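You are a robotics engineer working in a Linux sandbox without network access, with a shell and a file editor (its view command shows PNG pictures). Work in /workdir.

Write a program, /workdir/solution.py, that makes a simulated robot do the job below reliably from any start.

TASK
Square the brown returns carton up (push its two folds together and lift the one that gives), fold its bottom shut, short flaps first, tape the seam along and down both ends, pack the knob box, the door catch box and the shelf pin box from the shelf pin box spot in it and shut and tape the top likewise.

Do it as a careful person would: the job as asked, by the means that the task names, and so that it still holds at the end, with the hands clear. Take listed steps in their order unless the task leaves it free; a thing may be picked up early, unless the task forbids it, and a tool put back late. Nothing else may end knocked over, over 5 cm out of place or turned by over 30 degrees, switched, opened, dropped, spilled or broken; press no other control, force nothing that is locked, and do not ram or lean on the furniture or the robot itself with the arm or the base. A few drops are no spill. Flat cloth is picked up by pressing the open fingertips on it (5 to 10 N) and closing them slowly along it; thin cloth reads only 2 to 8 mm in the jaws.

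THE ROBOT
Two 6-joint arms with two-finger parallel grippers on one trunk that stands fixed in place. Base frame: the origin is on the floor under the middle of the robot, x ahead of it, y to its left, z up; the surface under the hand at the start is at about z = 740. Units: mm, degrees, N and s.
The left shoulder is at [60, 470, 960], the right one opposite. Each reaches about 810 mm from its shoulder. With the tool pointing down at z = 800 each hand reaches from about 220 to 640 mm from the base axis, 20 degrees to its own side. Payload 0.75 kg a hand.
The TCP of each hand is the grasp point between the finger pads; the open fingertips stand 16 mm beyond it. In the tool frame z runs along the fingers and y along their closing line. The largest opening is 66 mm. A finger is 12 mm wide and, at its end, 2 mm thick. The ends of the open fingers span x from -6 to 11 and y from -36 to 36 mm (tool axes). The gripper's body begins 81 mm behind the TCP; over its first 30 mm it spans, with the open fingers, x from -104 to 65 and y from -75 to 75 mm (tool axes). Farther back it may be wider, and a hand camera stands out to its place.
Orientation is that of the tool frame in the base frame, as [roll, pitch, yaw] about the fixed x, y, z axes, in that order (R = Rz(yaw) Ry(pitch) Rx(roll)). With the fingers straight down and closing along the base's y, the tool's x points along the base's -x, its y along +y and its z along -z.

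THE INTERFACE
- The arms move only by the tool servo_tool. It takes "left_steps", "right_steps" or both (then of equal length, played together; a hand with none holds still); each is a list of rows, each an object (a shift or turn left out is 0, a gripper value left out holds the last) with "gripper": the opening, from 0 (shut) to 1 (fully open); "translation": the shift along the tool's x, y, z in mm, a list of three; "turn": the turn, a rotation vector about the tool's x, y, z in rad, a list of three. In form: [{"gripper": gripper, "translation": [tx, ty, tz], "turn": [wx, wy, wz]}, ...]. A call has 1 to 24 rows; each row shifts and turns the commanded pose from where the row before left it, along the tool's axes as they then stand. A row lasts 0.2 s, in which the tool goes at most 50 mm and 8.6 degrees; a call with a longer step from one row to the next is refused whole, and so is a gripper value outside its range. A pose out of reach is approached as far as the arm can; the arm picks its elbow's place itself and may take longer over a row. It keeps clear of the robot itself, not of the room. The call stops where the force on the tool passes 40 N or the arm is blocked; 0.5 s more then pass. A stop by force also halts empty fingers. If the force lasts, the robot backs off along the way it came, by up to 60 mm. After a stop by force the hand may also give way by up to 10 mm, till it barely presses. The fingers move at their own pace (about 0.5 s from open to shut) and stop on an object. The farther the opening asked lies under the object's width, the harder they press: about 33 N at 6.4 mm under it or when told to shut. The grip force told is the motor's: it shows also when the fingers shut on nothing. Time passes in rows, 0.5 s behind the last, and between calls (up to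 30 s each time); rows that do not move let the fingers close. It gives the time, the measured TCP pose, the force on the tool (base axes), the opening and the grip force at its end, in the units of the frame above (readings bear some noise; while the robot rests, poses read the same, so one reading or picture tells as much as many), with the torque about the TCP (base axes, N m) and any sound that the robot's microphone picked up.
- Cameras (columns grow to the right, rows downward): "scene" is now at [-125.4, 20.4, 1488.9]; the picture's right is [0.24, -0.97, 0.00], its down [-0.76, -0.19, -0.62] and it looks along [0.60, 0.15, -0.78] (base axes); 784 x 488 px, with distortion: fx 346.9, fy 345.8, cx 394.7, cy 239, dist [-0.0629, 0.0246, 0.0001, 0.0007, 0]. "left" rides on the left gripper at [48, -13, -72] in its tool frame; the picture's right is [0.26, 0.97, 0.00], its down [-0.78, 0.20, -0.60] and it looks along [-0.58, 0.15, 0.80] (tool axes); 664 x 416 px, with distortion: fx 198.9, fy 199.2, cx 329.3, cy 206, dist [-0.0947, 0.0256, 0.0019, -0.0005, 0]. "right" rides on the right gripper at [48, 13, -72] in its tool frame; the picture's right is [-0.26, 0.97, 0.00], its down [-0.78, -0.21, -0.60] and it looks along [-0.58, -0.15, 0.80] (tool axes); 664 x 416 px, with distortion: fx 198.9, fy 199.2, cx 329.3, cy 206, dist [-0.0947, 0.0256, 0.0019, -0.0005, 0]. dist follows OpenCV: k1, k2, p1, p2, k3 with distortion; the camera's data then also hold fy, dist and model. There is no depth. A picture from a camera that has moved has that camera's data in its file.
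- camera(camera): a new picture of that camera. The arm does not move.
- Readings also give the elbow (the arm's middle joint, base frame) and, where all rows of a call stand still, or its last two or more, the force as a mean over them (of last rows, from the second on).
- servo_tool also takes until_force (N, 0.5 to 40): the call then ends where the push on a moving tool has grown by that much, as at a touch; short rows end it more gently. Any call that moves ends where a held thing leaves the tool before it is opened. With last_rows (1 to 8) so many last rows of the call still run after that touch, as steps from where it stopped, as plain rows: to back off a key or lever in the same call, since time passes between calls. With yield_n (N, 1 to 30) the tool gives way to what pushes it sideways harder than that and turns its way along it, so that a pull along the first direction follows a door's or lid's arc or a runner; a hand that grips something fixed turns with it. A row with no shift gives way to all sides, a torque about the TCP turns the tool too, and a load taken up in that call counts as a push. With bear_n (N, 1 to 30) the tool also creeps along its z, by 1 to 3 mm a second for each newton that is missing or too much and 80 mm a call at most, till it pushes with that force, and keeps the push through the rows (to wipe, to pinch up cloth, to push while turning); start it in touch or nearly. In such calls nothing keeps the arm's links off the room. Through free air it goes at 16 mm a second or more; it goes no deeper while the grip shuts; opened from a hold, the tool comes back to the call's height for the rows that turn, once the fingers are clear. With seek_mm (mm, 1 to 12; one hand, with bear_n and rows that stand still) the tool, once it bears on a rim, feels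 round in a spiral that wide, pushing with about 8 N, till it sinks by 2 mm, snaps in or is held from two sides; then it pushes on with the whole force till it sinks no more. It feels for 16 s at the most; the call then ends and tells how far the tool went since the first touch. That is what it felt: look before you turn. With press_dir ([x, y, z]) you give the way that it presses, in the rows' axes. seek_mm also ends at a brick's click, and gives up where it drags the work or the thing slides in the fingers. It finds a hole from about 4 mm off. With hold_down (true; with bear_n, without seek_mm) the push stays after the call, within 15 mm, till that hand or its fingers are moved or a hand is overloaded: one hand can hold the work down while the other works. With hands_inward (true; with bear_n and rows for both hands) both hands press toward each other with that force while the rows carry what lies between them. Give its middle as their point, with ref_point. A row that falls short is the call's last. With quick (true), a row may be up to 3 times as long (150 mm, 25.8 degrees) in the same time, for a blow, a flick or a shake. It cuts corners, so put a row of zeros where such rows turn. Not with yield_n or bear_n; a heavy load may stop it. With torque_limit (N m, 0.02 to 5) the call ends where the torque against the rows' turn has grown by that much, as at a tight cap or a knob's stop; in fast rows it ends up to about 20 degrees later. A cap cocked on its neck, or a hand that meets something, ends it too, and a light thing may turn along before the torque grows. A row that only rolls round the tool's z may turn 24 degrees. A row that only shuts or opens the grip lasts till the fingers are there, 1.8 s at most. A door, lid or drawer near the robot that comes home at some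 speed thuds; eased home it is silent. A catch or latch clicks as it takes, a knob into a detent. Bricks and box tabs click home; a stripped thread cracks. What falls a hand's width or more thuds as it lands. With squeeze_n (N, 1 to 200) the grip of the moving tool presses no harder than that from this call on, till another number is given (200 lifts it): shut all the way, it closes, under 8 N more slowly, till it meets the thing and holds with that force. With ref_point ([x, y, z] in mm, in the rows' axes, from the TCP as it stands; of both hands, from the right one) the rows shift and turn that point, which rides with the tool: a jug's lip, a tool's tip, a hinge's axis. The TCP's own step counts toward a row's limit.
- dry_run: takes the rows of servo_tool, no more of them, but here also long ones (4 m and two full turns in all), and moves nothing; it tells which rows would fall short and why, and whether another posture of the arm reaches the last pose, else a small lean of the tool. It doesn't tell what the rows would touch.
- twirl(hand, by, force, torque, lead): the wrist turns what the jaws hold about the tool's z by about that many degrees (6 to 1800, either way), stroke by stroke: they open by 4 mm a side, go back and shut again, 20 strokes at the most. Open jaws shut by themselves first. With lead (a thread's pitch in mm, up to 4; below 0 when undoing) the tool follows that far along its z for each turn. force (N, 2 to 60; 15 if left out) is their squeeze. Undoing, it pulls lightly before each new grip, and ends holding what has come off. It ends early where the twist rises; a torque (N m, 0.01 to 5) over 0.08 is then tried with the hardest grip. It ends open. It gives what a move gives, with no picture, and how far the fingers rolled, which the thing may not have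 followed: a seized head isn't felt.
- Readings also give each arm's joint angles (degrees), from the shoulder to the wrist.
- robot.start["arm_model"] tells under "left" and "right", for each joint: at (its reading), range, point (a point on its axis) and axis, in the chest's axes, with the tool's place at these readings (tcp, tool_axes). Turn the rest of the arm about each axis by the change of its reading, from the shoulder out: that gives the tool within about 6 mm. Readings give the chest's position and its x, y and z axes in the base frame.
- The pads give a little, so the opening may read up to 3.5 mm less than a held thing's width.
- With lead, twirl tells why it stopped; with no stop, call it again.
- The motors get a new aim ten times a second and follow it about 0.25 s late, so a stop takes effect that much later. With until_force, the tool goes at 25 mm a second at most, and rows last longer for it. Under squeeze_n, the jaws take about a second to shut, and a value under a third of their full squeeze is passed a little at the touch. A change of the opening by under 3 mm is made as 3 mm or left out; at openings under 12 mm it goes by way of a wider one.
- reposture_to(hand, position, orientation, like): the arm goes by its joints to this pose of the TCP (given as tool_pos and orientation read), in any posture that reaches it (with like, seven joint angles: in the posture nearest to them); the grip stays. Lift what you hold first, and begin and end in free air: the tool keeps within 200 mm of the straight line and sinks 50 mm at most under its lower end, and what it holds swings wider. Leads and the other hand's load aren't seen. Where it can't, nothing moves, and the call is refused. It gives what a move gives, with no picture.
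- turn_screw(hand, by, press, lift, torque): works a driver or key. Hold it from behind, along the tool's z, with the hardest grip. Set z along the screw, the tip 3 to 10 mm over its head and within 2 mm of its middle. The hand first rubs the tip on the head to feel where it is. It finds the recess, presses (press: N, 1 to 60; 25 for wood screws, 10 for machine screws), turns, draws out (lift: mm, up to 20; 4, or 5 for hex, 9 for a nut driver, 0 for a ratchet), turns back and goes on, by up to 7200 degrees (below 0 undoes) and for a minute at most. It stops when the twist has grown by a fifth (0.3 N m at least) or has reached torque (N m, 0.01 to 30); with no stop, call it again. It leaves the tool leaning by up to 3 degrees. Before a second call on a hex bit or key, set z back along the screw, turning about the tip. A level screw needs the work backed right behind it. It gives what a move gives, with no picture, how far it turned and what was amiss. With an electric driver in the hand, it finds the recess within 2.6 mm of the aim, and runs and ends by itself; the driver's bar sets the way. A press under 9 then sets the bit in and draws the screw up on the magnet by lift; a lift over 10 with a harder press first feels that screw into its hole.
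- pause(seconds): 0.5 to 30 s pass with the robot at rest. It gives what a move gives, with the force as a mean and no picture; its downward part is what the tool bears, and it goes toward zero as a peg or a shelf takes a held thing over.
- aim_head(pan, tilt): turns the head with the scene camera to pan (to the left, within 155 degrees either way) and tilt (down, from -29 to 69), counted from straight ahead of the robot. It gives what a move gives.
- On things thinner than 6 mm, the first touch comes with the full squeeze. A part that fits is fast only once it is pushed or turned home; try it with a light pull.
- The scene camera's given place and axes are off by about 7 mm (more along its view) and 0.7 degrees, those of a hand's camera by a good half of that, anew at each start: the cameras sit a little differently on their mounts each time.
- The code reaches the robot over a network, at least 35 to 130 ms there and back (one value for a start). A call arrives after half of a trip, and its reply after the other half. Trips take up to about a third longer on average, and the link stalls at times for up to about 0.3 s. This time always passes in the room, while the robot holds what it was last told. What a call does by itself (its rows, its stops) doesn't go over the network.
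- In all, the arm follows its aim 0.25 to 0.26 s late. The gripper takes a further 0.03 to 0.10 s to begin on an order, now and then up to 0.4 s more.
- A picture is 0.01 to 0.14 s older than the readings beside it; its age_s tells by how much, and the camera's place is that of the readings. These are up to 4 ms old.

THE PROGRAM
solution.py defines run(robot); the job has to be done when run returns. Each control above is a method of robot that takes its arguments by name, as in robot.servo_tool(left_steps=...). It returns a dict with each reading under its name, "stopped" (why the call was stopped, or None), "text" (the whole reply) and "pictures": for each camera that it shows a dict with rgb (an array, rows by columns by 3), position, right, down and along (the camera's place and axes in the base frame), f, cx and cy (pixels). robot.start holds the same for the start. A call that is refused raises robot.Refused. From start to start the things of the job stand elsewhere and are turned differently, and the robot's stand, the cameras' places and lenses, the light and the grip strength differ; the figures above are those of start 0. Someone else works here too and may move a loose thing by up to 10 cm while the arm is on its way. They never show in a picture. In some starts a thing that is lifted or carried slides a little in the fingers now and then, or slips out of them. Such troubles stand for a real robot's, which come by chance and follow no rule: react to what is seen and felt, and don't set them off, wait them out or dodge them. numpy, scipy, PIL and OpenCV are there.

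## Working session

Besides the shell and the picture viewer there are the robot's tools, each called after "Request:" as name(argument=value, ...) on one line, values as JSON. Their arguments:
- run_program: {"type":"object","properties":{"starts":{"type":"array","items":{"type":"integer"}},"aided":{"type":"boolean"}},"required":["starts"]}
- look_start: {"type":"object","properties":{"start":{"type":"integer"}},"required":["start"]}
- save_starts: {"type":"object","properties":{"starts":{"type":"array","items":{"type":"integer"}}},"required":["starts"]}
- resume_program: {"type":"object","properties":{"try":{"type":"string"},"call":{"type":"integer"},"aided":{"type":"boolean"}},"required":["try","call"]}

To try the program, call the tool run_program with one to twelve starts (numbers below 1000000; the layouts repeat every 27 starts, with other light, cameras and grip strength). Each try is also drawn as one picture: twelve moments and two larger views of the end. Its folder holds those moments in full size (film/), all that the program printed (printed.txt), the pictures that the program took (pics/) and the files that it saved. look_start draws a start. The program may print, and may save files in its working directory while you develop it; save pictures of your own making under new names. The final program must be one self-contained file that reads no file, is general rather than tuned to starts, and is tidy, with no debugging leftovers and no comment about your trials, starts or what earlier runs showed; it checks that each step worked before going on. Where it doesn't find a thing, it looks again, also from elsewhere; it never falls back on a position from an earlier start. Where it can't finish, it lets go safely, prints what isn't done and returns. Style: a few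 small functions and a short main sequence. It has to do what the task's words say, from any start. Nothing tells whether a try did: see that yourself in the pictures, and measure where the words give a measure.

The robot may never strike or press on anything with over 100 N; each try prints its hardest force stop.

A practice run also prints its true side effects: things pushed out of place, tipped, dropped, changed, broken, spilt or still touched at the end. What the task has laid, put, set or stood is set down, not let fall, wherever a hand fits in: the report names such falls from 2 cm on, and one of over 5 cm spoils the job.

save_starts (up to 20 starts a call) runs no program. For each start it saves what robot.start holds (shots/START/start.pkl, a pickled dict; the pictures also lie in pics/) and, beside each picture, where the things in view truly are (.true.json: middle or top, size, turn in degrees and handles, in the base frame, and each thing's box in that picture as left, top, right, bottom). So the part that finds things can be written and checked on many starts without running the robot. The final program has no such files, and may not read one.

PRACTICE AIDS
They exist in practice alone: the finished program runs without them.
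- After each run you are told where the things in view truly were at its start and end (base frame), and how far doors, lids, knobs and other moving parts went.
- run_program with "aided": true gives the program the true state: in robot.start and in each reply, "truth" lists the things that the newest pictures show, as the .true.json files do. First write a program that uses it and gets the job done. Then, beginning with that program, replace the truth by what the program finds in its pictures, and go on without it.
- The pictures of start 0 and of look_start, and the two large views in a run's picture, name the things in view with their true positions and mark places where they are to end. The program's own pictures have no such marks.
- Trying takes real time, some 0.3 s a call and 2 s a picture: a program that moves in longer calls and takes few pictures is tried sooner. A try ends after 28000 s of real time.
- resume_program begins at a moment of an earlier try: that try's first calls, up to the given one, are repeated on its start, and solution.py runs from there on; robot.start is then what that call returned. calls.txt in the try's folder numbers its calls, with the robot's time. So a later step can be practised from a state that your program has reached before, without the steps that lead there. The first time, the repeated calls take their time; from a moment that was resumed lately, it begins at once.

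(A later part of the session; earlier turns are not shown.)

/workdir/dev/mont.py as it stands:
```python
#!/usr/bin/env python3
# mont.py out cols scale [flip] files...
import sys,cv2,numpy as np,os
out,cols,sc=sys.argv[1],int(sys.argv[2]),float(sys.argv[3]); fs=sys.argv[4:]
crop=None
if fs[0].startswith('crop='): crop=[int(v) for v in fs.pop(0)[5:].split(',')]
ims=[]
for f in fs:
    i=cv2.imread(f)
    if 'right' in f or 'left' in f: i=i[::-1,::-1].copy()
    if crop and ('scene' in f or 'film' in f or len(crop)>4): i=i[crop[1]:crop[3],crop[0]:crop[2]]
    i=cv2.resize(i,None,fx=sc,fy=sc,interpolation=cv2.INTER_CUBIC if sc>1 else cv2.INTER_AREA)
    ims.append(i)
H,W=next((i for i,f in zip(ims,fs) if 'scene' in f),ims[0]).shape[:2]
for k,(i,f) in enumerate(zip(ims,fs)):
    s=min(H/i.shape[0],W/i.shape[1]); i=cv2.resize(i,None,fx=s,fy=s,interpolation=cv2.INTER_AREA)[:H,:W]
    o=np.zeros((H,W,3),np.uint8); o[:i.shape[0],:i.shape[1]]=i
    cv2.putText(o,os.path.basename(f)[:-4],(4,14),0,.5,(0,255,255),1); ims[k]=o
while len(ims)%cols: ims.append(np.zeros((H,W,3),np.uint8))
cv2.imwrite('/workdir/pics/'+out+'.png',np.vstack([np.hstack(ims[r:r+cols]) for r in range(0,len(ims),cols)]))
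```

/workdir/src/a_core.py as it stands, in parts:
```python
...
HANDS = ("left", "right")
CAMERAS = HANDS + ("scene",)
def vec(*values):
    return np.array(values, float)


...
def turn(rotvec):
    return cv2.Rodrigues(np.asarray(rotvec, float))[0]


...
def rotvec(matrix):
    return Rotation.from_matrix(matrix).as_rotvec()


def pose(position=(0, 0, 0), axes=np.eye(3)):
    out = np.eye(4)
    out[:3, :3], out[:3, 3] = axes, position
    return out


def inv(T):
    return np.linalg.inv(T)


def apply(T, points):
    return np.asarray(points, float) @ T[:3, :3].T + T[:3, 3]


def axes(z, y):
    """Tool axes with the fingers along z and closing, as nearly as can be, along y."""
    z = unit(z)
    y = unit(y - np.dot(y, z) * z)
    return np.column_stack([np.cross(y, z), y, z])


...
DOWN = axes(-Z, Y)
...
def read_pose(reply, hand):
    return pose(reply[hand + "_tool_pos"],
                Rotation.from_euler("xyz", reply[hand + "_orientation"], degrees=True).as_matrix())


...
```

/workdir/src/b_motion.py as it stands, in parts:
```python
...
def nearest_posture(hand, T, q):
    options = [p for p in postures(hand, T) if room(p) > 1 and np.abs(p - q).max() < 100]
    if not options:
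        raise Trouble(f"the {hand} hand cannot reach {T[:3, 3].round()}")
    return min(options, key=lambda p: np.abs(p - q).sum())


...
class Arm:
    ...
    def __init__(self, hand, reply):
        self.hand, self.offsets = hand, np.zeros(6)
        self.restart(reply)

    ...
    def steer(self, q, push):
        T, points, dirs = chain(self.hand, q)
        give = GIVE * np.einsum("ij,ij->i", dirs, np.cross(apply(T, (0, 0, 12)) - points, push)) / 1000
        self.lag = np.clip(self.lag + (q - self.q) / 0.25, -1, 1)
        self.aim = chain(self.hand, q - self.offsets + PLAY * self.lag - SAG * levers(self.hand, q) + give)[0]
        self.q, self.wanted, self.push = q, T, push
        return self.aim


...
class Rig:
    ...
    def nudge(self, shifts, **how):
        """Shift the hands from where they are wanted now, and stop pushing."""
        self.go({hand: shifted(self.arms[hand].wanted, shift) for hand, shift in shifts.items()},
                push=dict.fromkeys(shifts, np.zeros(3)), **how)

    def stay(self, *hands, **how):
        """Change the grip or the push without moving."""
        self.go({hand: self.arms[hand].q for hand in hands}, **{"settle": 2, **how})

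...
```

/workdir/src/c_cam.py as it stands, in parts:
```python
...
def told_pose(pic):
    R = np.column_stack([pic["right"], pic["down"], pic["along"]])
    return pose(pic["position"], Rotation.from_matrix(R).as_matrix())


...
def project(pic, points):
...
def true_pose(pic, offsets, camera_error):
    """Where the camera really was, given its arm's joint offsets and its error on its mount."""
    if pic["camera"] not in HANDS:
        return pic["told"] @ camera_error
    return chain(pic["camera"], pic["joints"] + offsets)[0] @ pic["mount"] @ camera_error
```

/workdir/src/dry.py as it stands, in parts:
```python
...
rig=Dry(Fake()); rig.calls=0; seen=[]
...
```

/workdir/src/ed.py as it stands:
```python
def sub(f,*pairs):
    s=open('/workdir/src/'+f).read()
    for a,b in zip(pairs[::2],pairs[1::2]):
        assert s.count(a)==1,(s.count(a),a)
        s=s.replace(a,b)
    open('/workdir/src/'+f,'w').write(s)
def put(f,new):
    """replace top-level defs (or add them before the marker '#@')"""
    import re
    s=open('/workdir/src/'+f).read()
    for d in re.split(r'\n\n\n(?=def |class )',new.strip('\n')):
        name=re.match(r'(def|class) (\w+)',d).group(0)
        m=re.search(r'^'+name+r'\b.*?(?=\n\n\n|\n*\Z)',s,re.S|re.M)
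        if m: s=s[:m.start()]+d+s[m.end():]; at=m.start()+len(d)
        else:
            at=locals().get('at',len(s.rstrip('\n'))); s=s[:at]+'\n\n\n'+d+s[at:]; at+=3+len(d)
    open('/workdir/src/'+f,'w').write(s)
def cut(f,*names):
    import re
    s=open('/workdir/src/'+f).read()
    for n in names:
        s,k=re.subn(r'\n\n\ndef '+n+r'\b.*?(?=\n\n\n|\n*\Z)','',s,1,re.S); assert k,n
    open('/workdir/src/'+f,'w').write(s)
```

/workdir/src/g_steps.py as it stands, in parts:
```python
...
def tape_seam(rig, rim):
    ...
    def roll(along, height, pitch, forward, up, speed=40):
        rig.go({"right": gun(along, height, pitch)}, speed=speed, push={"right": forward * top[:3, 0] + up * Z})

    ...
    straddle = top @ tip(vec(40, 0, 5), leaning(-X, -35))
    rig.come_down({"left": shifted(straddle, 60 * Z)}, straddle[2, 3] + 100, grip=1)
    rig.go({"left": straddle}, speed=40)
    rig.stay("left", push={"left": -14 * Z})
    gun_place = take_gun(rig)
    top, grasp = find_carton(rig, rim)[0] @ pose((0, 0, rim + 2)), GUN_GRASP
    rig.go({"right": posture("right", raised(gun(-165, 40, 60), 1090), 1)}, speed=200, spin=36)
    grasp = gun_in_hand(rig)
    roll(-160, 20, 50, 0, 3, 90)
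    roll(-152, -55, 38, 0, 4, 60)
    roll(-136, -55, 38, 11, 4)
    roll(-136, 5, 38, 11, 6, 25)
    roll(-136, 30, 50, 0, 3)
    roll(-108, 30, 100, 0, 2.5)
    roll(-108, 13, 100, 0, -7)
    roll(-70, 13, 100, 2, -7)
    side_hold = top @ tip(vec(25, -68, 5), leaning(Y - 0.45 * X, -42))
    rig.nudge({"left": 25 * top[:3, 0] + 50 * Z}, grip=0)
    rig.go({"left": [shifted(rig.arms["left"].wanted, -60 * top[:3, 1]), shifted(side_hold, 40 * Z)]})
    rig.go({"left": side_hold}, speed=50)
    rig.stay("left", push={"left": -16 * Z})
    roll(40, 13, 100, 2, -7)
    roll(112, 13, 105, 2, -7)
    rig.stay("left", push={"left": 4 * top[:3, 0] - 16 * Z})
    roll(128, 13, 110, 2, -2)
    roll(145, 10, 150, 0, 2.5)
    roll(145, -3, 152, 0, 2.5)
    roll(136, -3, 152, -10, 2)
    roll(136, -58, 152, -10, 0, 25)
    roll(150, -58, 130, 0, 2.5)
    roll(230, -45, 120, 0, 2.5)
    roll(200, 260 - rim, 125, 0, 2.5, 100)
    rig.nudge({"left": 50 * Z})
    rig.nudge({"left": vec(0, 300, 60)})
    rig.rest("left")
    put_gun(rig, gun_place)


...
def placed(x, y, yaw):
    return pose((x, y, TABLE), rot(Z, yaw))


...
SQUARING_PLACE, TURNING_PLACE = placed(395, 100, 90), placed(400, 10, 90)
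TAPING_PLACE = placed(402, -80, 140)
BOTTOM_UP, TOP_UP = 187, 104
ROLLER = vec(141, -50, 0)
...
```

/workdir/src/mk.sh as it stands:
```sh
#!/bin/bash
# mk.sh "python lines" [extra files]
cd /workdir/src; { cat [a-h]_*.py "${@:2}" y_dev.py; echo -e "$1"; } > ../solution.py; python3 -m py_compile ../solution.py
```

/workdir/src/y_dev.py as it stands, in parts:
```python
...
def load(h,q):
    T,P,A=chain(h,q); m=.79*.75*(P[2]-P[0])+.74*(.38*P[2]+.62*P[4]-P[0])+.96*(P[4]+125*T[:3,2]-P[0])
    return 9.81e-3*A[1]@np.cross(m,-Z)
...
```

View /workdir/pics/m.png

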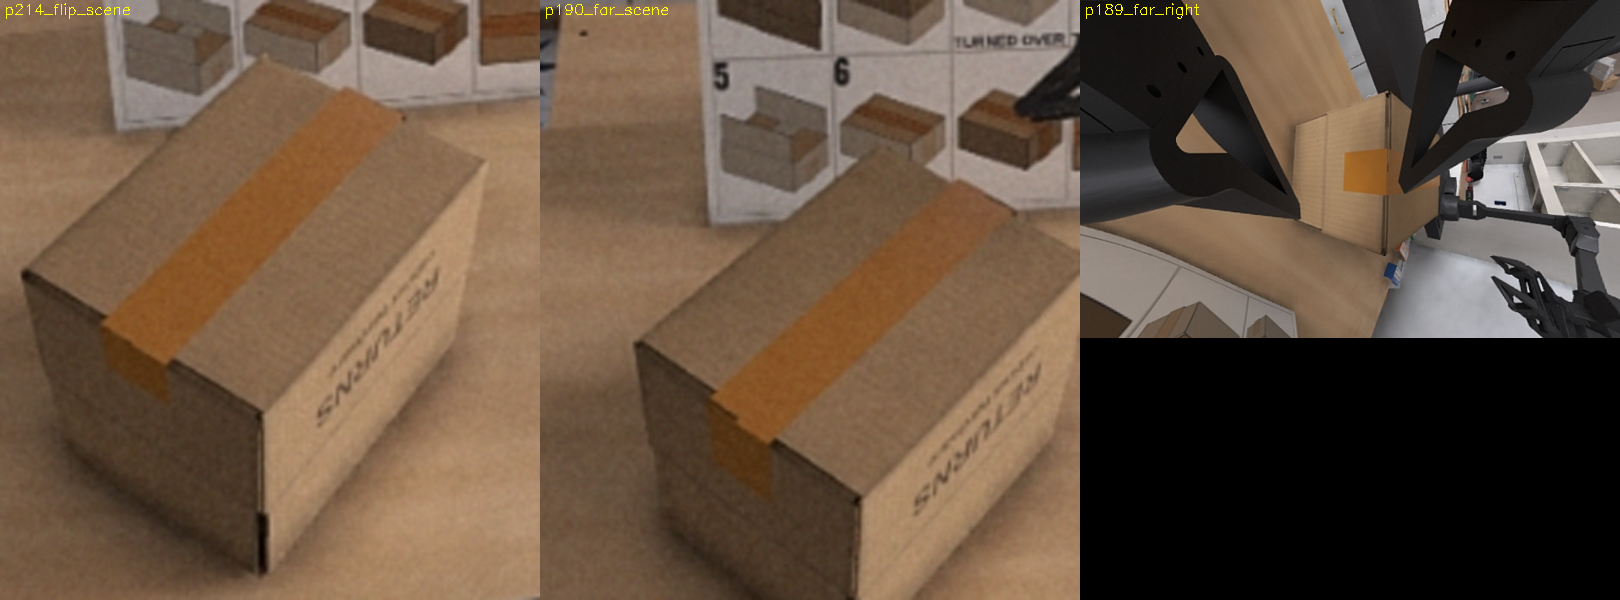

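```bash
cd /workdir/shots; python3 -c "
import json,glob
for s in range(27):
    for f in sorted(glob.glob(f'{s}/pics/*scene*.true.json')):
        t=json.load(open(f)); t=t if isinstance(t,list) else t.get('things',t)
        for x in t:
            if 'leaf' in x['name']: print(s,[int(v) for v in x['centre'][:2]],int(x['yaw']),x['size'] if s==0 else '',x.get('tilt') if s==0 else '',end='; ')
"; cd ../runs/047*; python3 ../../dev/mont.py m 2 1 p166* film/02*
```

```text
0 [779, -221] -90 [420.0, 193.0, 265.0] 0; 1 [780, -190] -90  ; 3 [781, -248] -101  ; 17 [775, -167] -77  ; 25 [780, -190] -90  ; 
```

View /workdir/pics/m.png

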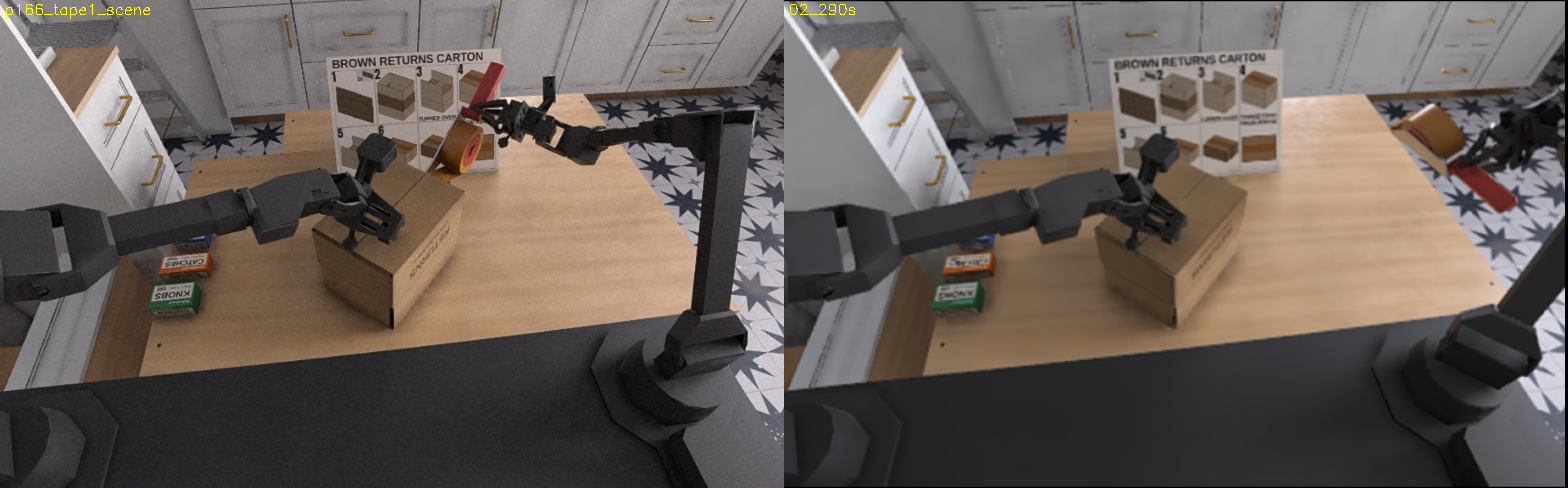

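```bash
cd /workdir/src; cat > /tmp/e.py <<'E'
from ed import *
s=open('g_steps.py').read()
a=s.index('    roll(-160, 20, 50'); b=s.index('    side_hold = ')
s=s[:a]+'''    rig.arms["right"].bearing = apply(inv(grasp), ROLLER)
    roll(-160, 20, 50, 0, 2, 90)
    roll(-152, -44, 30, 0, 2, 60)
    roll(-136, -44, 30, 11, 2)
    roll(-136, 0, 21, 11, 3.5, 25)
    roll(-148, 5, 25, 0, 2)
    roll(-146, 38, 55, 0, 2)
    roll(-115, 32, 100, 0, 2.5)
    roll(-115, 13, 100, 0, -7)
    roll(-115, 28, 100, 0, 2.5)
    roll(-100, 24, 100, 0, 2.5)
    roll(-100, 13, 100, 0, -7)
    roll(-70, 13, 100, 1.5, -7)
'''+s[b:]
a=s.index('    roll(40, 13, 100'); b=s.index('    rig.nudge({"left": 50 * Z})')
s=s[:a]+'''    roll(114, 13, 102, 1.5, -7)
    rig.stay("left", push={"left": 4 * top[:3, 0] - 16 * Z})
    roll(128, 13, 108, 1.5, -2)
    roll(148, 15, 140, 0, 2)
    roll(148, -3, 168, 0, 2)
    roll(136, -3, 168, -11, 1)
    roll(136, -48, 158, -11, 0, 25)
    roll(150, -48, 140, 0, 2)
    roll(230, -40, 120, 0, 2.5)
    roll(200, 260 - rim, 125, 0, 2.5, 100)
    rig.arms["right"].bearing = FINGERTIPS
'''+s[b:]
open('g_steps.py','w').write(s)
sub('g_steps.py','placed(402, -80, 140)','placed(405, -78, 131)')
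sub('b_motion.py','self.hand, self.offsets = hand, np.zeros(6)','self.hand, self.offsets, self.bearing = hand, np.zeros(6), FINGERTIPS','apply(T, (0, 0, 12))','apply(T, self.bearing)')
sub('a_core.py','REST = ','FINGERTIPS = vec(0, 0, 12)\nREST = ')
E
python3 -c "import sys; sys.path.insert(0,'.'); exec(open('/tmp/e.py').read())"; ./mk.sh "" x_truth.py; ./dry.py; cd ../dev; cat an3.py | head -80; cat off.py | head -40; ls ../runs/006*; ls ../runs | tr '\n' ' '
```

```text
rest c1: 
box c5: 
box c5: 
box c5: 
box c5: 
box c5: 
box c5: 
dragbox c6: load 10.8 (l drag) 
drag c6: 
drag c6: load 10.8 (l drag) room 11.5 (l drag) q5 11.3 (l drag) low 763.7 (l drag) 
drag c6: load 10.2 (l drag) 
drag c6: 
square c28: low 757.6 (l open_sleeve) 
stand c9: low 759.7 (l come_down) 
short c7: 
slide c8: 
long c7: load 10.3 (l come_down) 
tape c49: load 10.3 (l nudge) room 9.6 (r take_gun) q5 3.5 (r take_gun) leaflet 627.1 (r roll) 
short c7: 
slide c9: jump 17.6 (r tow) 
long c7: load 10.4 (l come_down) 
tape c49: load 10.4 (l tape_seam) room 9.6 (r take_gun) q5 3.5 (r take_gun) leaflet 627.1 (r roll) platf 829.5 (r roll) 
slide c6: 
flip c10: low 748.8 (r turn_over) 
splay c7: load 11.0 (l bend_flaps) room 11.6 (l bend_flaps) 
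pack c37: load 10.1 (l push_aside) 
from off import *
np.set_printoptions(precision=2)
def epi(C,M):
    i,j=M[:,0].astype(int),M[:,1].astype(int)
    a=np.einsum('nij,nj->ni',C[i,:3,:3],M[:,2:5]); b=np.einsum('nij,nj->ni',C[j,:3,:3],M[:,5:8]); t=C[j,:3,3]-C[i,:3,3]
    ta,tb=np.cross(t,a),np.cross(t,b)
    return 200*np.sum(ta*b,1)/np.sqrt(np.sum(ta*ta+tb*tb,1))
for run in ('006_start25','006_start3'):
  for h in HANDS:
    M,Q,mount=pickle.load(open(f'/tmp/ba_{run}_{h}.pkl','rb')); M=M[::max(1,len(M)//5000)]
    G=np.array([levers(h,q) for q in Q])
    def cams(x):
        m=mount@pose(x[6:9],turn(np.radians(x[9:12])))
        return np.array([chain(h,q+x[:6]+x[12:18]*g+x[18:24]*np.tanh(g/.01))[0]@m for q,g in zip(Q,G)])
    for name,sig in (('off',np.r_[[3]*6,[3]*3,[.3]*3,[1e-4]*12]),('flex',np.r_[[3]*6,[3]*3,[.3]*3,[10]*6,[1e-4]*6]),('back',np.r_[[3]*6,[3]*3,[.3]*3,[10]*6,[1]*6])):
        s=least_squares(lambda u:np.r_[epi(cams(u*sig),M),u*.5],np.zeros(24),loss='soft_l1',f_scale=.3,max_nfev=40)
        x=s.x*sig
        print(run,h,name,'%.3f -> %.3f'%(np.median(abs(epi(cams(0*x),M))),np.median(abs(epi(cams(x),M)))),x[:6],x[6:12],x[12:18],x[18:])
    D=np.array([np.r_[(c@inv(mount@pose(x[6:9],turn(np.radians(x[9:12])))))[:3,3]-chain(h,q)[0][:3,3],np.degrees(rotvec(c[:3,:3]@(chain(h,q)[0]@mount)[:3,:3].T))] for c,q in zip(cams(x),Q)])
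    print(D.mean(0),D.std(0))
import sys,os
for f in ('core.py','cam.py','rig.py'): exec(open('/workdir/dev/'+f).read())
def load(run):
    import glob
    d=glob.glob(f'/workdir/runs/{run}*')[0]
    P=pickle.load(open(d+'/pics.pkl','rb'))
    for p in P:
        p['rgb']=cv2.imread(d+'/'+p['file'])[:,:,::-1].copy()
        if 'pose' not in p: p['pose']=told_pose(p)
    return P
def shot(s):
    p=pickle.load(open(f'/workdir/shots/{s}/start.pkl','rb'))['pictures']['scene']; p['pose']=told_pose(p); return p
def topview(p,z=740,xr=(100,1000),yr=(-900,650),mm=3,grid=100):
    xs=np.arange(xr[1],xr[0],-mm); ys=np.arange(yr[1],yr[0],-mm)
    G=np.stack([*np.meshgrid(xs,ys,indexing='ij'),np.full((len(xs),len(ys)),z)],-1)
    uv=project(p,G).astype(np.float32); im=cv2.remap(p['rgb'],uv[...,0],uv[...,1],cv2.INTER_CUBIC)[:,:,::-1].copy()
    if grid:
      for x in range(-1000,1100,grid):
        for y in range(-1000,1000,grid):
            cv2.circle(im,(int(round((yr[1]-y)/mm)),int(round((xr[1]-x)/mm))),2 if (x,y)==(400,0) else 1,(255,0,0),-1)
    return im
def sheet(ims,cols,name='m'):
    ims=list(ims)
    while len(ims)%cols: ims.append(0*ims[0])
    cv2.imwrite(f'/workdir/pics/{name}.png',np.vstack([np.hstack(ims[r:r+cols]) for r in range(0,len(ims),cols)]))
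ERR25={'left':vec(0,-.16,-.05,-.17,-1.15,3.15),'right':vec(0,-.13,0,1.52,1.5,-.37)}
def fix25(p):
    h=p['camera']
    if h in ERR25:
        q=p['joints'][h]; p['pose']=chain(h,q+ERR25[h])[0]@inv(chain(h,q)[0])@told_pose(p)
    return p
../runs/006_start25:
calls.txt
dev.txt
film
film.png
log.pkl
p004__scene.png
p007__left.png
p008__right.png
p009__scene.png
p012__left.png
p013__right.png
p016__left.png
p017__right.png
p020__left.png
p021__right.png
p024__left.png
p025__right.png
p026__scene.png
p029__left.png
p030__right.png
p033__left.png
p034__right.png
p037__left.png
p038__right.png
p041__left.png
p042__right.png
p043__scene.png
p046__left.png
p047__right.png
p050__left.png
p051__right.png
p054__left.png
p055__right.png
p058__left.png
p059__right.png
p060__scene.png
p063__left.png
p064__right.png
p067__left.png
p068__right.png
p071__left.png
p072__right.png
p075__left.png
p076__right.png
p077__scene.png
p080__left.png
p081__right.png
p084__left.png
p085__right.png
p088__left.png
p089__right.png
p092__left.png
p093__right.png
p094__scene.png
p097__left.png
p098__right.png
p101__left.png
p102__right.png
p105__left.png
p106__right.png
pics
pics.pkl
printed.txt
solution.py

../runs/006_start3:
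calls.txt
dev.txt
film
film.png
log.pkl
p004__scene.png
p007__left.png
p008__right.png
p009__scene.png
p012__left.png
p013__right.png
p016__left.png
p017__right.png
p020__left.png
p021__right.png
p024__left.png
p025__right.png
p026__scene.png
p029__left.png
p030__right.png
p033__left.png
p034__right.png
p037__left.png
p038__right.png
p041__left.png
p042__right.png
p043__scene.png
p046__left.png
p047__right.png
p050__left.png
p051__right.png
p054__left.png
p055__right.png
p058__left.png
p059__right.png
p060__scene.png
p063__left.png
p064__right.png
p067__left.png
p068__right.png
p071__left.png
p072__right.png
p075__left.png
p076__right.png
p077__scene.png
p080__left.png
p081__right.png
p084__left.png
p085__right.png
p088__left.png
p089__right.png
p092__left.png
p093__right.png
p094__scene.png
p097__left.png
p098__right.png
p101__left.png
p102__right.png
p105__left.png
p106__right.png
pics
pics.pkl
printed.txt
solution.py
003_start25 004_start25 005_start25 005_start3 006_start25 006_start3 007_start25 008_start25 009_start25 010_start25 011_start25 012_start25 013_start25 014_start25 015_start25 016_start25 017_start25 018_start25 019_start25 020_start25 021_start25 022_start25 023_start25 024_start25 025_start25 026_start25 027_start25 028_start25 029_start25 030_start25 031_start25 032_start25 033_start25 034_start25 035_start25 036_start25 037_start25 038_start25 039_start25 040_start25 041_start25 042_start25 043_start25 044_start25 045_start25 046_start25 047_start25 
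```

```bash
cd /workdir/dev; cat an2.py | head -40; cd ../runs/006_start3; python3 ../../dev/mont.py m 3 0.7 p009* p007* p008* p020* p021* p041* p042* p063* p064*
```

```text
from off import *
np.set_printoptions(precision=2)
for run in ('006_start25','006_start3'):
  for h in HANDS:
    P=[p for p in load(run) if p['camera']==h]
    gr=np.array([cv2.cvtColor(p['rgb'],cv2.COLOR_RGB2GRAY) for p in P])
    sat=np.array([p['rgb'][...,0].astype(int)-p['rgb'][...,2] for p in P])
    fing=(np.percentile(gr,75,axis=0)<75)
    mask=(cv2.dilate(fing.astype(np.uint8),np.ones((15,15)))==0).astype(np.uint8)
    cv2.imwrite(f'/workdir/pics/mask_{h}.png',np.hstack([gr.mean(0),mask*255]))
    sift=cv2.SIFT_create(1500,contrastThreshold=.015)
    F=[]
    for p,g in zip(P,gr):
        k,d=sift.detectAndCompute(g,mask); d=np.sqrt(d/d.sum(1,keepdims=True))
        px=np.array([a.pt for a in k]); F.append((sight(p,px),d,px))
    mount=inv(read_pose(P[0]['reply'],h))@P[0]['pose']
    M=[]
    for i in range(len(P)):
        for j in range(i):
            m=cv2.BFMatcher().knnMatch(F[i][1],F[j][1],k=2)
            m=np.array([(a.queryIdx,a.trainIdx) for a,b in m if a.distance<.75*b.distance]).reshape(-1,2)
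            if len(m)<15: continue
            m=m[np.linalg.norm(F[i][2][m[:,0]]-F[j][2][m[:,1]],axis=1)>4]
            if len(m)<15: continue
            a,b=F[i][0][m[:,0]],F[j][0][m[:,1]]
            E,ok=cv2.findEssentialMat(a[:,:2]/a[:,2:],b[:,:2]/b[:,2:],np.eye(3),cv2.RANSAC,.999,1.2/200)
            ok=ok.ravel()>0
            if ok.sum()>=15: M+= [(i,j,*u,*v,*w) for u,v,w in zip(a[ok],b[ok],m[ok])]
    M=np.array(M); print(run,h,len(M),np.mean([len(f[0]) for f in F]))
    Q=np.array([min(postures(h,p['pose']@inv(mount)),key=lambda q:abs(q-p['joints'][h]).sum()) for p in P])
    pickle.dump((M,Q,mount),open(f'/tmp/ba_{run}_{h}.pkl','wb'))
```

View /workdir/pics/m.png

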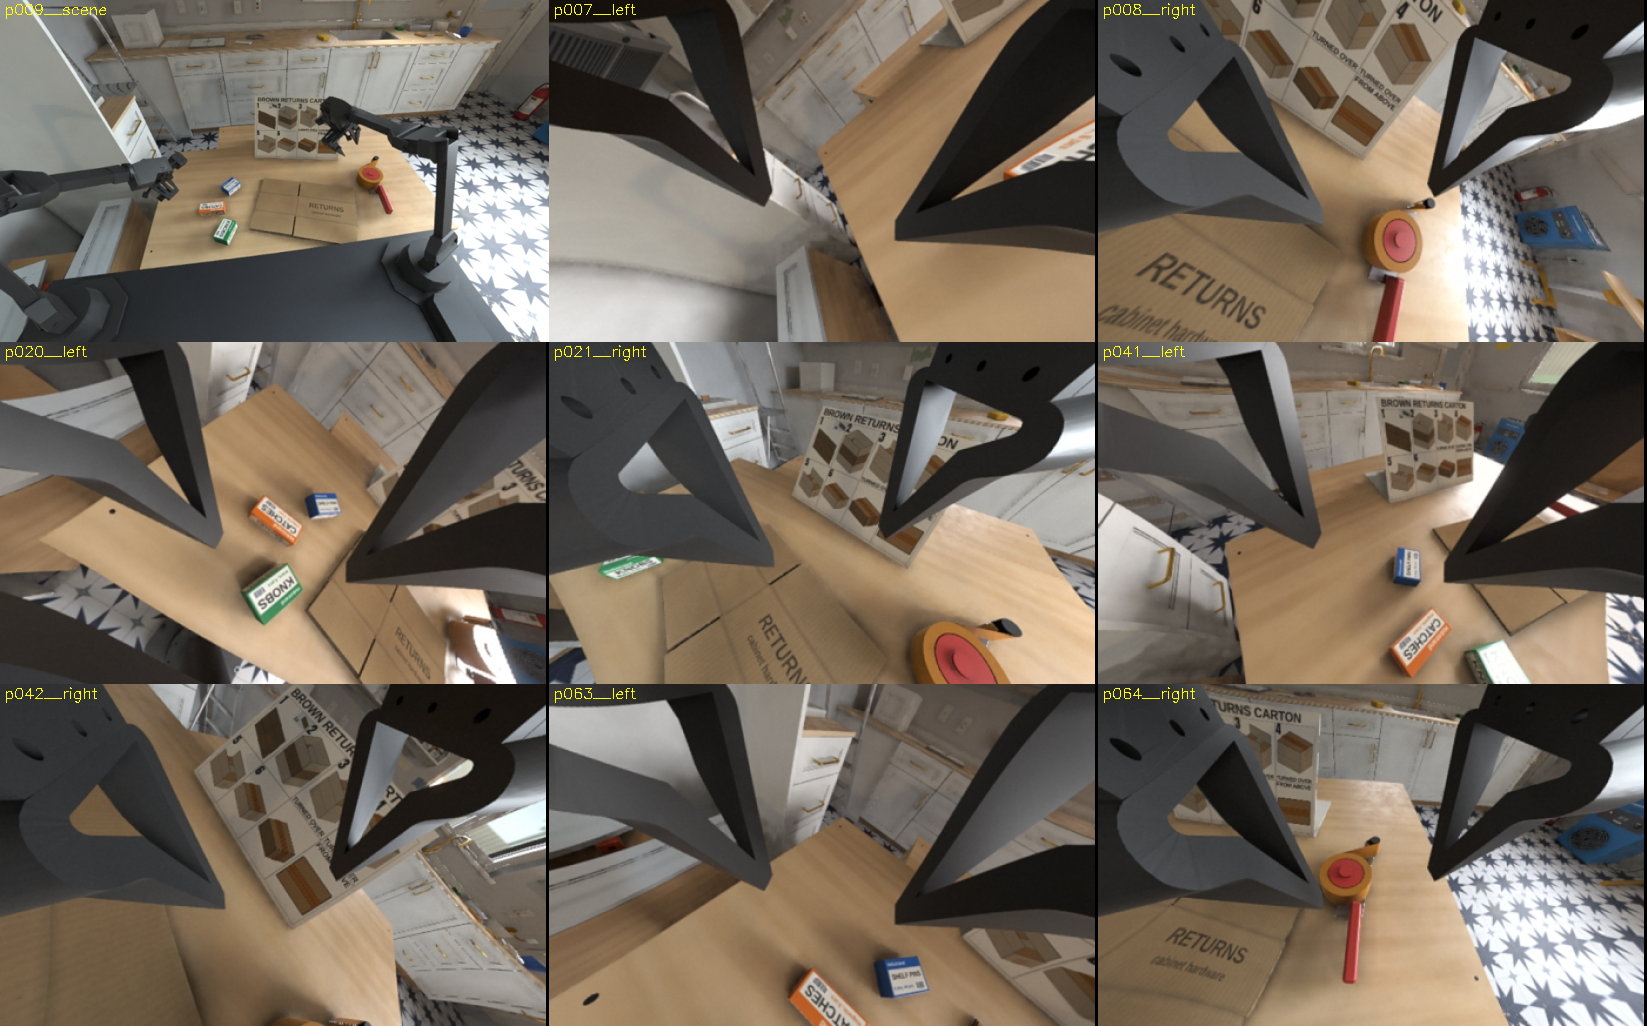

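```bash
cd /workdir/src; cat > d_survey.py <<'E'


def features(pic, view):
    """Rays and descriptors of a picture's keypoints, found after turning it to a view that all pictures share."""
    def rays(u, v):
        return np.stack([u - 500, v - 500, np.full_like(u, 1.25 * pic["f"])], -1) @ view.T

    pixels = project(pic, pic["pose"][:3, 3] + rays(*np.mgrid[:1000., :1000.][::-1])).astype(np.float32)
    grey = cv2.cvtColor(pic["rgb"], cv2.COLOR_RGB2GRAY)
    turned, seen = (cv2.remap(image, pixels, None, cv2.INTER_CUBIC) for image in (grey, np.ones_like(grey)))
    sift = cv2.SIFT_create(contrastThreshold=0.012, enable_precise_upscale=True)
    points = {point.pt: point for point in sift.detect(turned, cv2.erode(seen, np.ones((15, 15))))}
    points = sorted((point for point in points.values() if point.size < 16), key=lambda point: -point.response)[:1200]
    for point in points:
        point.angle = 0
    if len(points) < 10:
        return np.zeros((0, 3)), np.zeros((0, 128))
    points, marks = sift.compute(turned, points)
    found = rays(*np.array([point.pt for point in points]).T) @ pic["pose"][:3, :3]
    return found / np.linalg.norm(found, axis=1, keepdims=True), np.sqrt(marks / marks.sum(1, keepdims=True))


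def matches(pics):
    """Rows of two pictures' numbers and their rays to one and the same point."""
    rows = []
    for view in (DOWN, axes(X - 0.2 * Z, -Z)):
        found = [features(pic, view) for pic in pics]
        for i, j in combinations([n for n in range(len(pics)) if len(found[n][0])], 2):
            unlike = 1 - found[i][1] @ found[j][1].T
            best, (first, second) = unlike.argmin(1), np.partition(unlike, 1)[:, :2].T
            sure = np.flatnonzero((first < 0.5 * second) & (unlike.argmin(0)[best] == np.arange(len(best))))
            rows += [(i, j, *found[i][0][n], *found[j][0][best[n]]) for n in sure[::len(sure) // 60 + 1]]
    return np.array(rows)


def ray_misses(pics, pairs, errors):
    """By how many degrees each pair of rays fails to meet, given the joint offsets and camera errors."""
    cameras = np.array([true_pose(pic, *errors[pic["camera"]]) for pic in pics])
    A, B = cameras[pairs[:, 0].astype(int)], cameras[pairs[:, 1].astype(int)]
    a, b = np.einsum("nij,nj->ni", A[:, :3, :3], pairs[:, 2:5]), np.einsum("nij,nj->ni", B[:, :3, :3], pairs[:, 5:])
    across_a, across_b = np.cross(B[:, :3, 3] - A[:, :3, 3], np.stack([a, b]))
    return np.degrees((across_a * b).sum(1) / np.sqrt((across_a ** 2 + across_b ** 2).sum(1)))


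def fit_errors(pics, pairs):
    """The joint offsets and camera errors that make the matched rays meet, and the share of them that then do."""
    def errors(x):
        x = x.reshape(-1, 3)
        return {camera: (x[6 + 2 * n:8 + 2 * n].ravel() * (0.7, 0.5, 0.5, 2, 2, 2),
                         pose(x[2 * n] * (2.5, 2.5, 5)[n], turn(x[2 * n + 1] * (0.004, 0.004, 0.008)[n])))
                for n, camera in enumerate(CAMERAS)}

    def residuals(x, scale):
        misses = ray_misses(pics, pairs, errors(x)) / scale
        return np.r_[misses / np.sqrt(1 + misses ** 2), x]

    x = np.zeros(30)
    for scale in (4, 1.5, 0.5, 0.2):
        x = least_squares(residuals, x, args=(scale,), method="lm", max_nfev=300, ftol=1e-5).x
    return errors(x), np.mean(np.abs(ray_misses(pics, pairs, errors(x))) < 0.2)
E
sed -i '1i from itertools import combinations\n' a_core.py
cat > lib.py <<'E'
import glob,pickle,sys,os,time
for f in sorted(glob.glob('/workdir/src/[a-h]_*.py')): exec(compile(open(f).read(),f,'exec'))
np.set_printoptions(precision=2,suppress=True,linewidth=200)
def load(run,pat=''):
    d=glob.glob(f'/workdir/runs/{run}' if '_' in run else f'/workdir/runs/{run}*')[0]
    P=[p for p in pickle.load(open(d+'/pics.pkl','rb')) if pat in p['file']]
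    for p in P:
        p['rgb']=cv2.imread(d+'/'+p['file'])[:,:,::-1].copy(); p['run']=os.path.basename(d)
    return P
def sheet(ims,cols,name='m'):
    ims=list(ims); H=max(i.shape[0] for i in ims); W=max(i.shape[1] for i in ims)
    ims=[cv2.copyMakeBorder(i,0,H-i.shape[0],0,W-i.shape[1],0) for i in ims]
    while len(ims)%cols: ims.append(0*ims[0])
    cv2.imwrite(f'/workdir/pics/{name}.png',np.vstack([np.hstack(ims[r:r+cols]) for r in range(0,len(ims),cols)])[:,:,::-1])
E
cat > /tmp/c1.py <<'E'
from lib import *
for run in ('006_start25','006_start3'):
    P=load(run); mounts={}
    for p in P:
        p['told']=p['pose']=told_pose(p); h=p['camera']
        if h in HANDS:
            p['mount']=mounts.setdefault(h,inv(read_pose(p['reply'],h))@p['pose']); p['joints']=nearest_posture(h,p['told']@inv(p['mount']),p['joints'][h])
    S=[p for p in P if p['camera']=='scene'][:1]; Hn=[p for p in P if p['camera']!='scene']
    print(run,[int(p['joints'][4]) for p in Hn[::2]])
    for k in range(3):
        pics=S+[p for i,p in enumerate(Hn) if i//2%3==k]
        t=time.process_time(); M=matches(pics); t1=time.process_time(); E,sh=fit_errors(pics,M)
        c=np.array([CAMERAS.index(p['camera']) for p in pics]); a,b=c[M[:,0].astype(int)],c[M[:,1].astype(int)]; r=abs(ray_misses(pics,M,E))
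        print(len(M),'share %.2f med %.3f'%(sh,np.median(r[r<.3])),'scene',((a==2)&(r<.2)).sum(),'cross',((a+b==1)&(r<.2)).sum(),'t %.0f %.0f'%(t1-t,time.process_time()-t1))
        for cam in CAMERAS: print('  ',cam[0],E[cam][0],E[cam][1][:3,3].round(1),np.degrees(rotvec(E[cam][1][:3,:3])))
E
PYTHONPATH=. python3 /tmp/c1.py
```

```text
Traceback (most recent call last):
  File "/tmp/c1.py", line 1, in <module>
    from lib import *
  File "/workdir/src/lib.py", line 2, in <module>
    for f in sorted(glob.glob('/workdir/src/[a-h]_*.py')): exec(compile(open(f).read(),f,'exec'))
                                                           ~~~~^^^^^^^^^^^^^^^^^^^^^^^^^^^^^^^^^^
  File "/workdir/src/a_core.py", line 3, in <module>
    import cv2
ModuleNotFoundError: No module named 'cv2'
```

```bash
cd /workdir/src; cat > py <<'E'
#!/bin/bash
cd /workdir/src; PYTHONPATH=/workdir/src:$PYTHONPATH OMP_NUM_THREADS=1 OPENBLAS_NUM_THREADS=1 exec python3 "$@"
E
chmod +x py; ./py /tmp/c1.py
```

```text
006_start25 [65, 36, 37, 50, 72, 85, 85, 25, 76, 85, 44, 42, 71, 51, 84, 40, 87, 71, 65, 57, 25, 87, 93, 46]Traceback (most recent call last):
  File "/tmp/c1.py", line 12, in <module>
    t=time.process_time(); M=matches(pics); t1=time.process_time(); E,sh=fit_errors(pics,M)
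                                                                         ~~~~~~~~~~^^^^^^^^
  File "/workdir/src/d_survey.py", line 59, in fit_errors
    x = least_squares(residuals, x, args=(scale,), method="lm", max_nfev=300, ftol=1e-5).x
        ~~~~~~~~~~~~~^^^^^^^^^^^^^^^^^^^^^^^^^^^^^^^^^^^^^^^^^^^^^^^^^^^^^^^^^^^^^^^^^^^
    return func(*args, **kwargs)
    vector_fun = VectorFunction(
        fun_wrapped,
    ...<6 lines>...
        workers=workers
    )
    self._update_fun()
    ~~~~~~~~~~~~~~~~^^
    self.f = self.fun_wrapped(xp_copy(self.x))
             ~~~~~~~~~~~~~~~~^^^^^^^^^^^^^^^^^
    return np.atleast_1d(self.fun(x))
                         ~~~~~~~~^^^
    return self.f(x, *self.args, **self.kwargs)
           ~~~~~~^^^^^^^^^^^^^^^^^^^^^^^^^^^^^^
  File "/workdir/src/d_survey.py", line 54, in residuals
    misses = ray_misses(pics, pairs, errors(x)) / scale
                                     ~~~~~~^^^
  File "/workdir/src/d_survey.py", line 49, in errors
    return {camera: (x[6 + 2 * n:8 + 2 * n].ravel() * (0.7, 0.5, 0.5, 2, 2, 2),
                     ~~~~~~~~~~~~~~~~~~~~~~~~~~~~~~~^~~~~~~~~~~~~~~~~~~~~~~~~~
ValueError: operands could not be broadcast together with shapes (0,) (6,) 
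```

```bash
cd /workdir/src; ./py - <<'E'
from ed import *
sub('d_survey.py','''        x = x.reshape(-1, 3)
        return {camera: (x[6 + 2 * n:8 + 2 * n].ravel() * (0.7, 0.5, 0.5, 2, 2, 2),
                         pose(x[2 * n] * (2.5, 2.5, 5)[n], turn(x[2 * n + 1] * (0.004, 0.004, 0.008)[n])))
                for n, camera in enumerate(CAMERAS)}
''','''        return {camera: (row[:6] * (0.7, 0.5, 0.5, 2, 2, 2), pose(row[6:9] * size * 5, turn(row[9:] * size * 0.008)))
                for camera, row, size in zip(CAMERAS, x.reshape(3, 12), (0.5, 0.5, 1))}
''','np.zeros(30)','np.zeros(36)')
E
./py /tmp/c1.py
```

```text
006_start25 [65, 36, 37, 50, 72, 85, 85, 25, 76, 85, 44, 42, 71, 51, 84, 40, 87, 71, 65, 57, 25, 87, 93, 46]
5257 share 0.65 med 0.034 scene 844 cross 562 t 18 2
   l [ 0.66  0.   -0.01 -0.18 -1.24  3.19] [ 2.6 -2.6 -5. ] [-0.22 -0.04 -0.1 ]
   r [-1.19 -0.16  0.04  1.54  1.54 -0.41] [ 0.9  2.5 -2.4] [-0.46 -0.21 -0.17]
   s [0. 0. 0. 0. 0. 0.] [ 0.5 -0.2  7.5] [-0.71  0.42 -0.39]
6373 share 0.70 med 0.037 scene 984 cross 587 t 17 2
   l [ 0.63  0.1  -0.13 -0.18 -1.18  3.11] [ 2.7 -2.9 -5.5] [-0.33 -0.02 -0.09]
   r [-1.15 -0.13  0.02  1.54  1.54 -0.37] [ 0.7  2.1 -2.5] [-0.5  -0.15 -0.12]
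   s [0. 0. 0. 0. 0. 0.] [ 0.5 -0.8  7.3] [-0.75  0.4  -0.33]
6105 share 0.67 med 0.036 scene 915 cross 326 t 17 2
   l [ 0.63  0.15 -0.17 -0.16 -1.15  3.14] [ 2.7 -2.9 -5.2] [-0.36 -0.02 -0.09]
   r [-1.14 -0.08 -0.05  1.55  1.46 -0.41] [ 0.2  2.  -2.1] [-0.42 -0.14 -0.11]
   s [0. 0. 0. 0. 0. 0.] [ 1.3 -0.8  8.2] [-0.74  0.34 -0.35]
006_start3 [65, 36, 36, 50, 71, 85, 86, 25, 76, 85, 44, 42, 71, 51, 83, 40, 87, 71, 65, 57, 26, 87, 92, 46]
5193 share 0.62 med 0.040 scene 642 cross 515 t 16 2
   l [-1.12  0.13  0.61  0.28  3.59 -2.01] [ 3.   7.5 16.3] [-0.37  0.25  0.19]
   r [ 0.17  0.17 -0.07  2.65 -0.75 -2.26] [3.4 2.5 4. ] [-0.25 -0.1  -0.14]
   s [0. 0. 0. 0. 0. 0.] [ 6.3 -3.1 -1.8] [-0.23 -0.64 -0.8 ]
6022 share 0.71 med 0.043 scene 801 cross 427 t 16 2
   l [-0.9  -0.2   0.92  0.26  3.36 -1.87] [ 2.7  7.4 18. ] [-0.17  0.31  0.24]
   r [ 0.29  0.24 -0.06  2.65 -0.79 -2.13] [4.  2.4 3.9] [-0.29 -0.11 -0.15]
   s [0. 0. 0. 0. 0. 0.] [ 3.7 -3.4  0.5] [-0.29 -0.49 -0.82]
5374 share 0.62 med 0.045 scene 616 cross 180 t 16 2
   l [-0.96 -0.04  0.8   0.28  3.53 -1.88] [ 2.8  7.8 16.9] [-0.37  0.24  0.19]
   r [ 0.27  0.21 -0.12  2.62 -0.77 -2.21] [3.4 2.3 3.7] [-0.29 -0.08 -0.13]
   s [0. 0. 0. 0. 0. 0.] [ 5.3 -4.3 -1.3] [-0.32 -0.6  -0.86]
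```

```bash
cd /workdir/src; cat > /tmp/c2.py <<'E'
from lib import *
ims=[]
for run,h,t,r in (('006_start25','left',(2.7,-2.9,-5.2),(-.33,-.02,-.09)),('006_start25','right',(.6,2.2,-2.3),(-.46,-.17,-.12)),('006_start3','left',(2.8,7.6,17),(-.3,.25,.2)),('006_start3','right',(3.6,2.4,3.9),(-.27,-.1,-.14))):
    p=load(run,h)[3]; m=inv(read_pose(p['reply'],h))@told_pose(p); print(run,h,m[:3,3],(m@pose(t))[:3,3],p['f'])
    im=cv2.resize(p['rgb'],None,fx=3,fy=3,interpolation=cv2.INTER_CUBIC)
    for E,c in ((np.eye(4),(255,0,0)),(pose(t,turn(np.radians(r))),(0,255,0))):
        p['pose']=m@E
        for s in (1,-1): cv2.polylines(im,[(project(p,[(-6,33*s,16),(6,33*s,16),(6,35*s,16),(-6,35*s,16)])*3+1).astype(np.int32)],True,c,1)
    ims.append(im[300:750,450:1400])
sheet(ims,2)
E
./py /tmp/c2.py
```

```text
006_start25 left [ 48.14 -13.05 -73.3 ] [ 54.07 -11.82 -75.75] 198.9
006_start25 right [ 47.86  13.3  -71.28] [ 47.32  13.78 -74.43] 198.9
006_start3 left [ 50.22 -13.25 -71.73] [ 35.22  -6.4  -62.64] 198.9
006_start3 right [ 49.06  12.89 -71.52] [ 44.03  15.28 -69.82] 198.9
```

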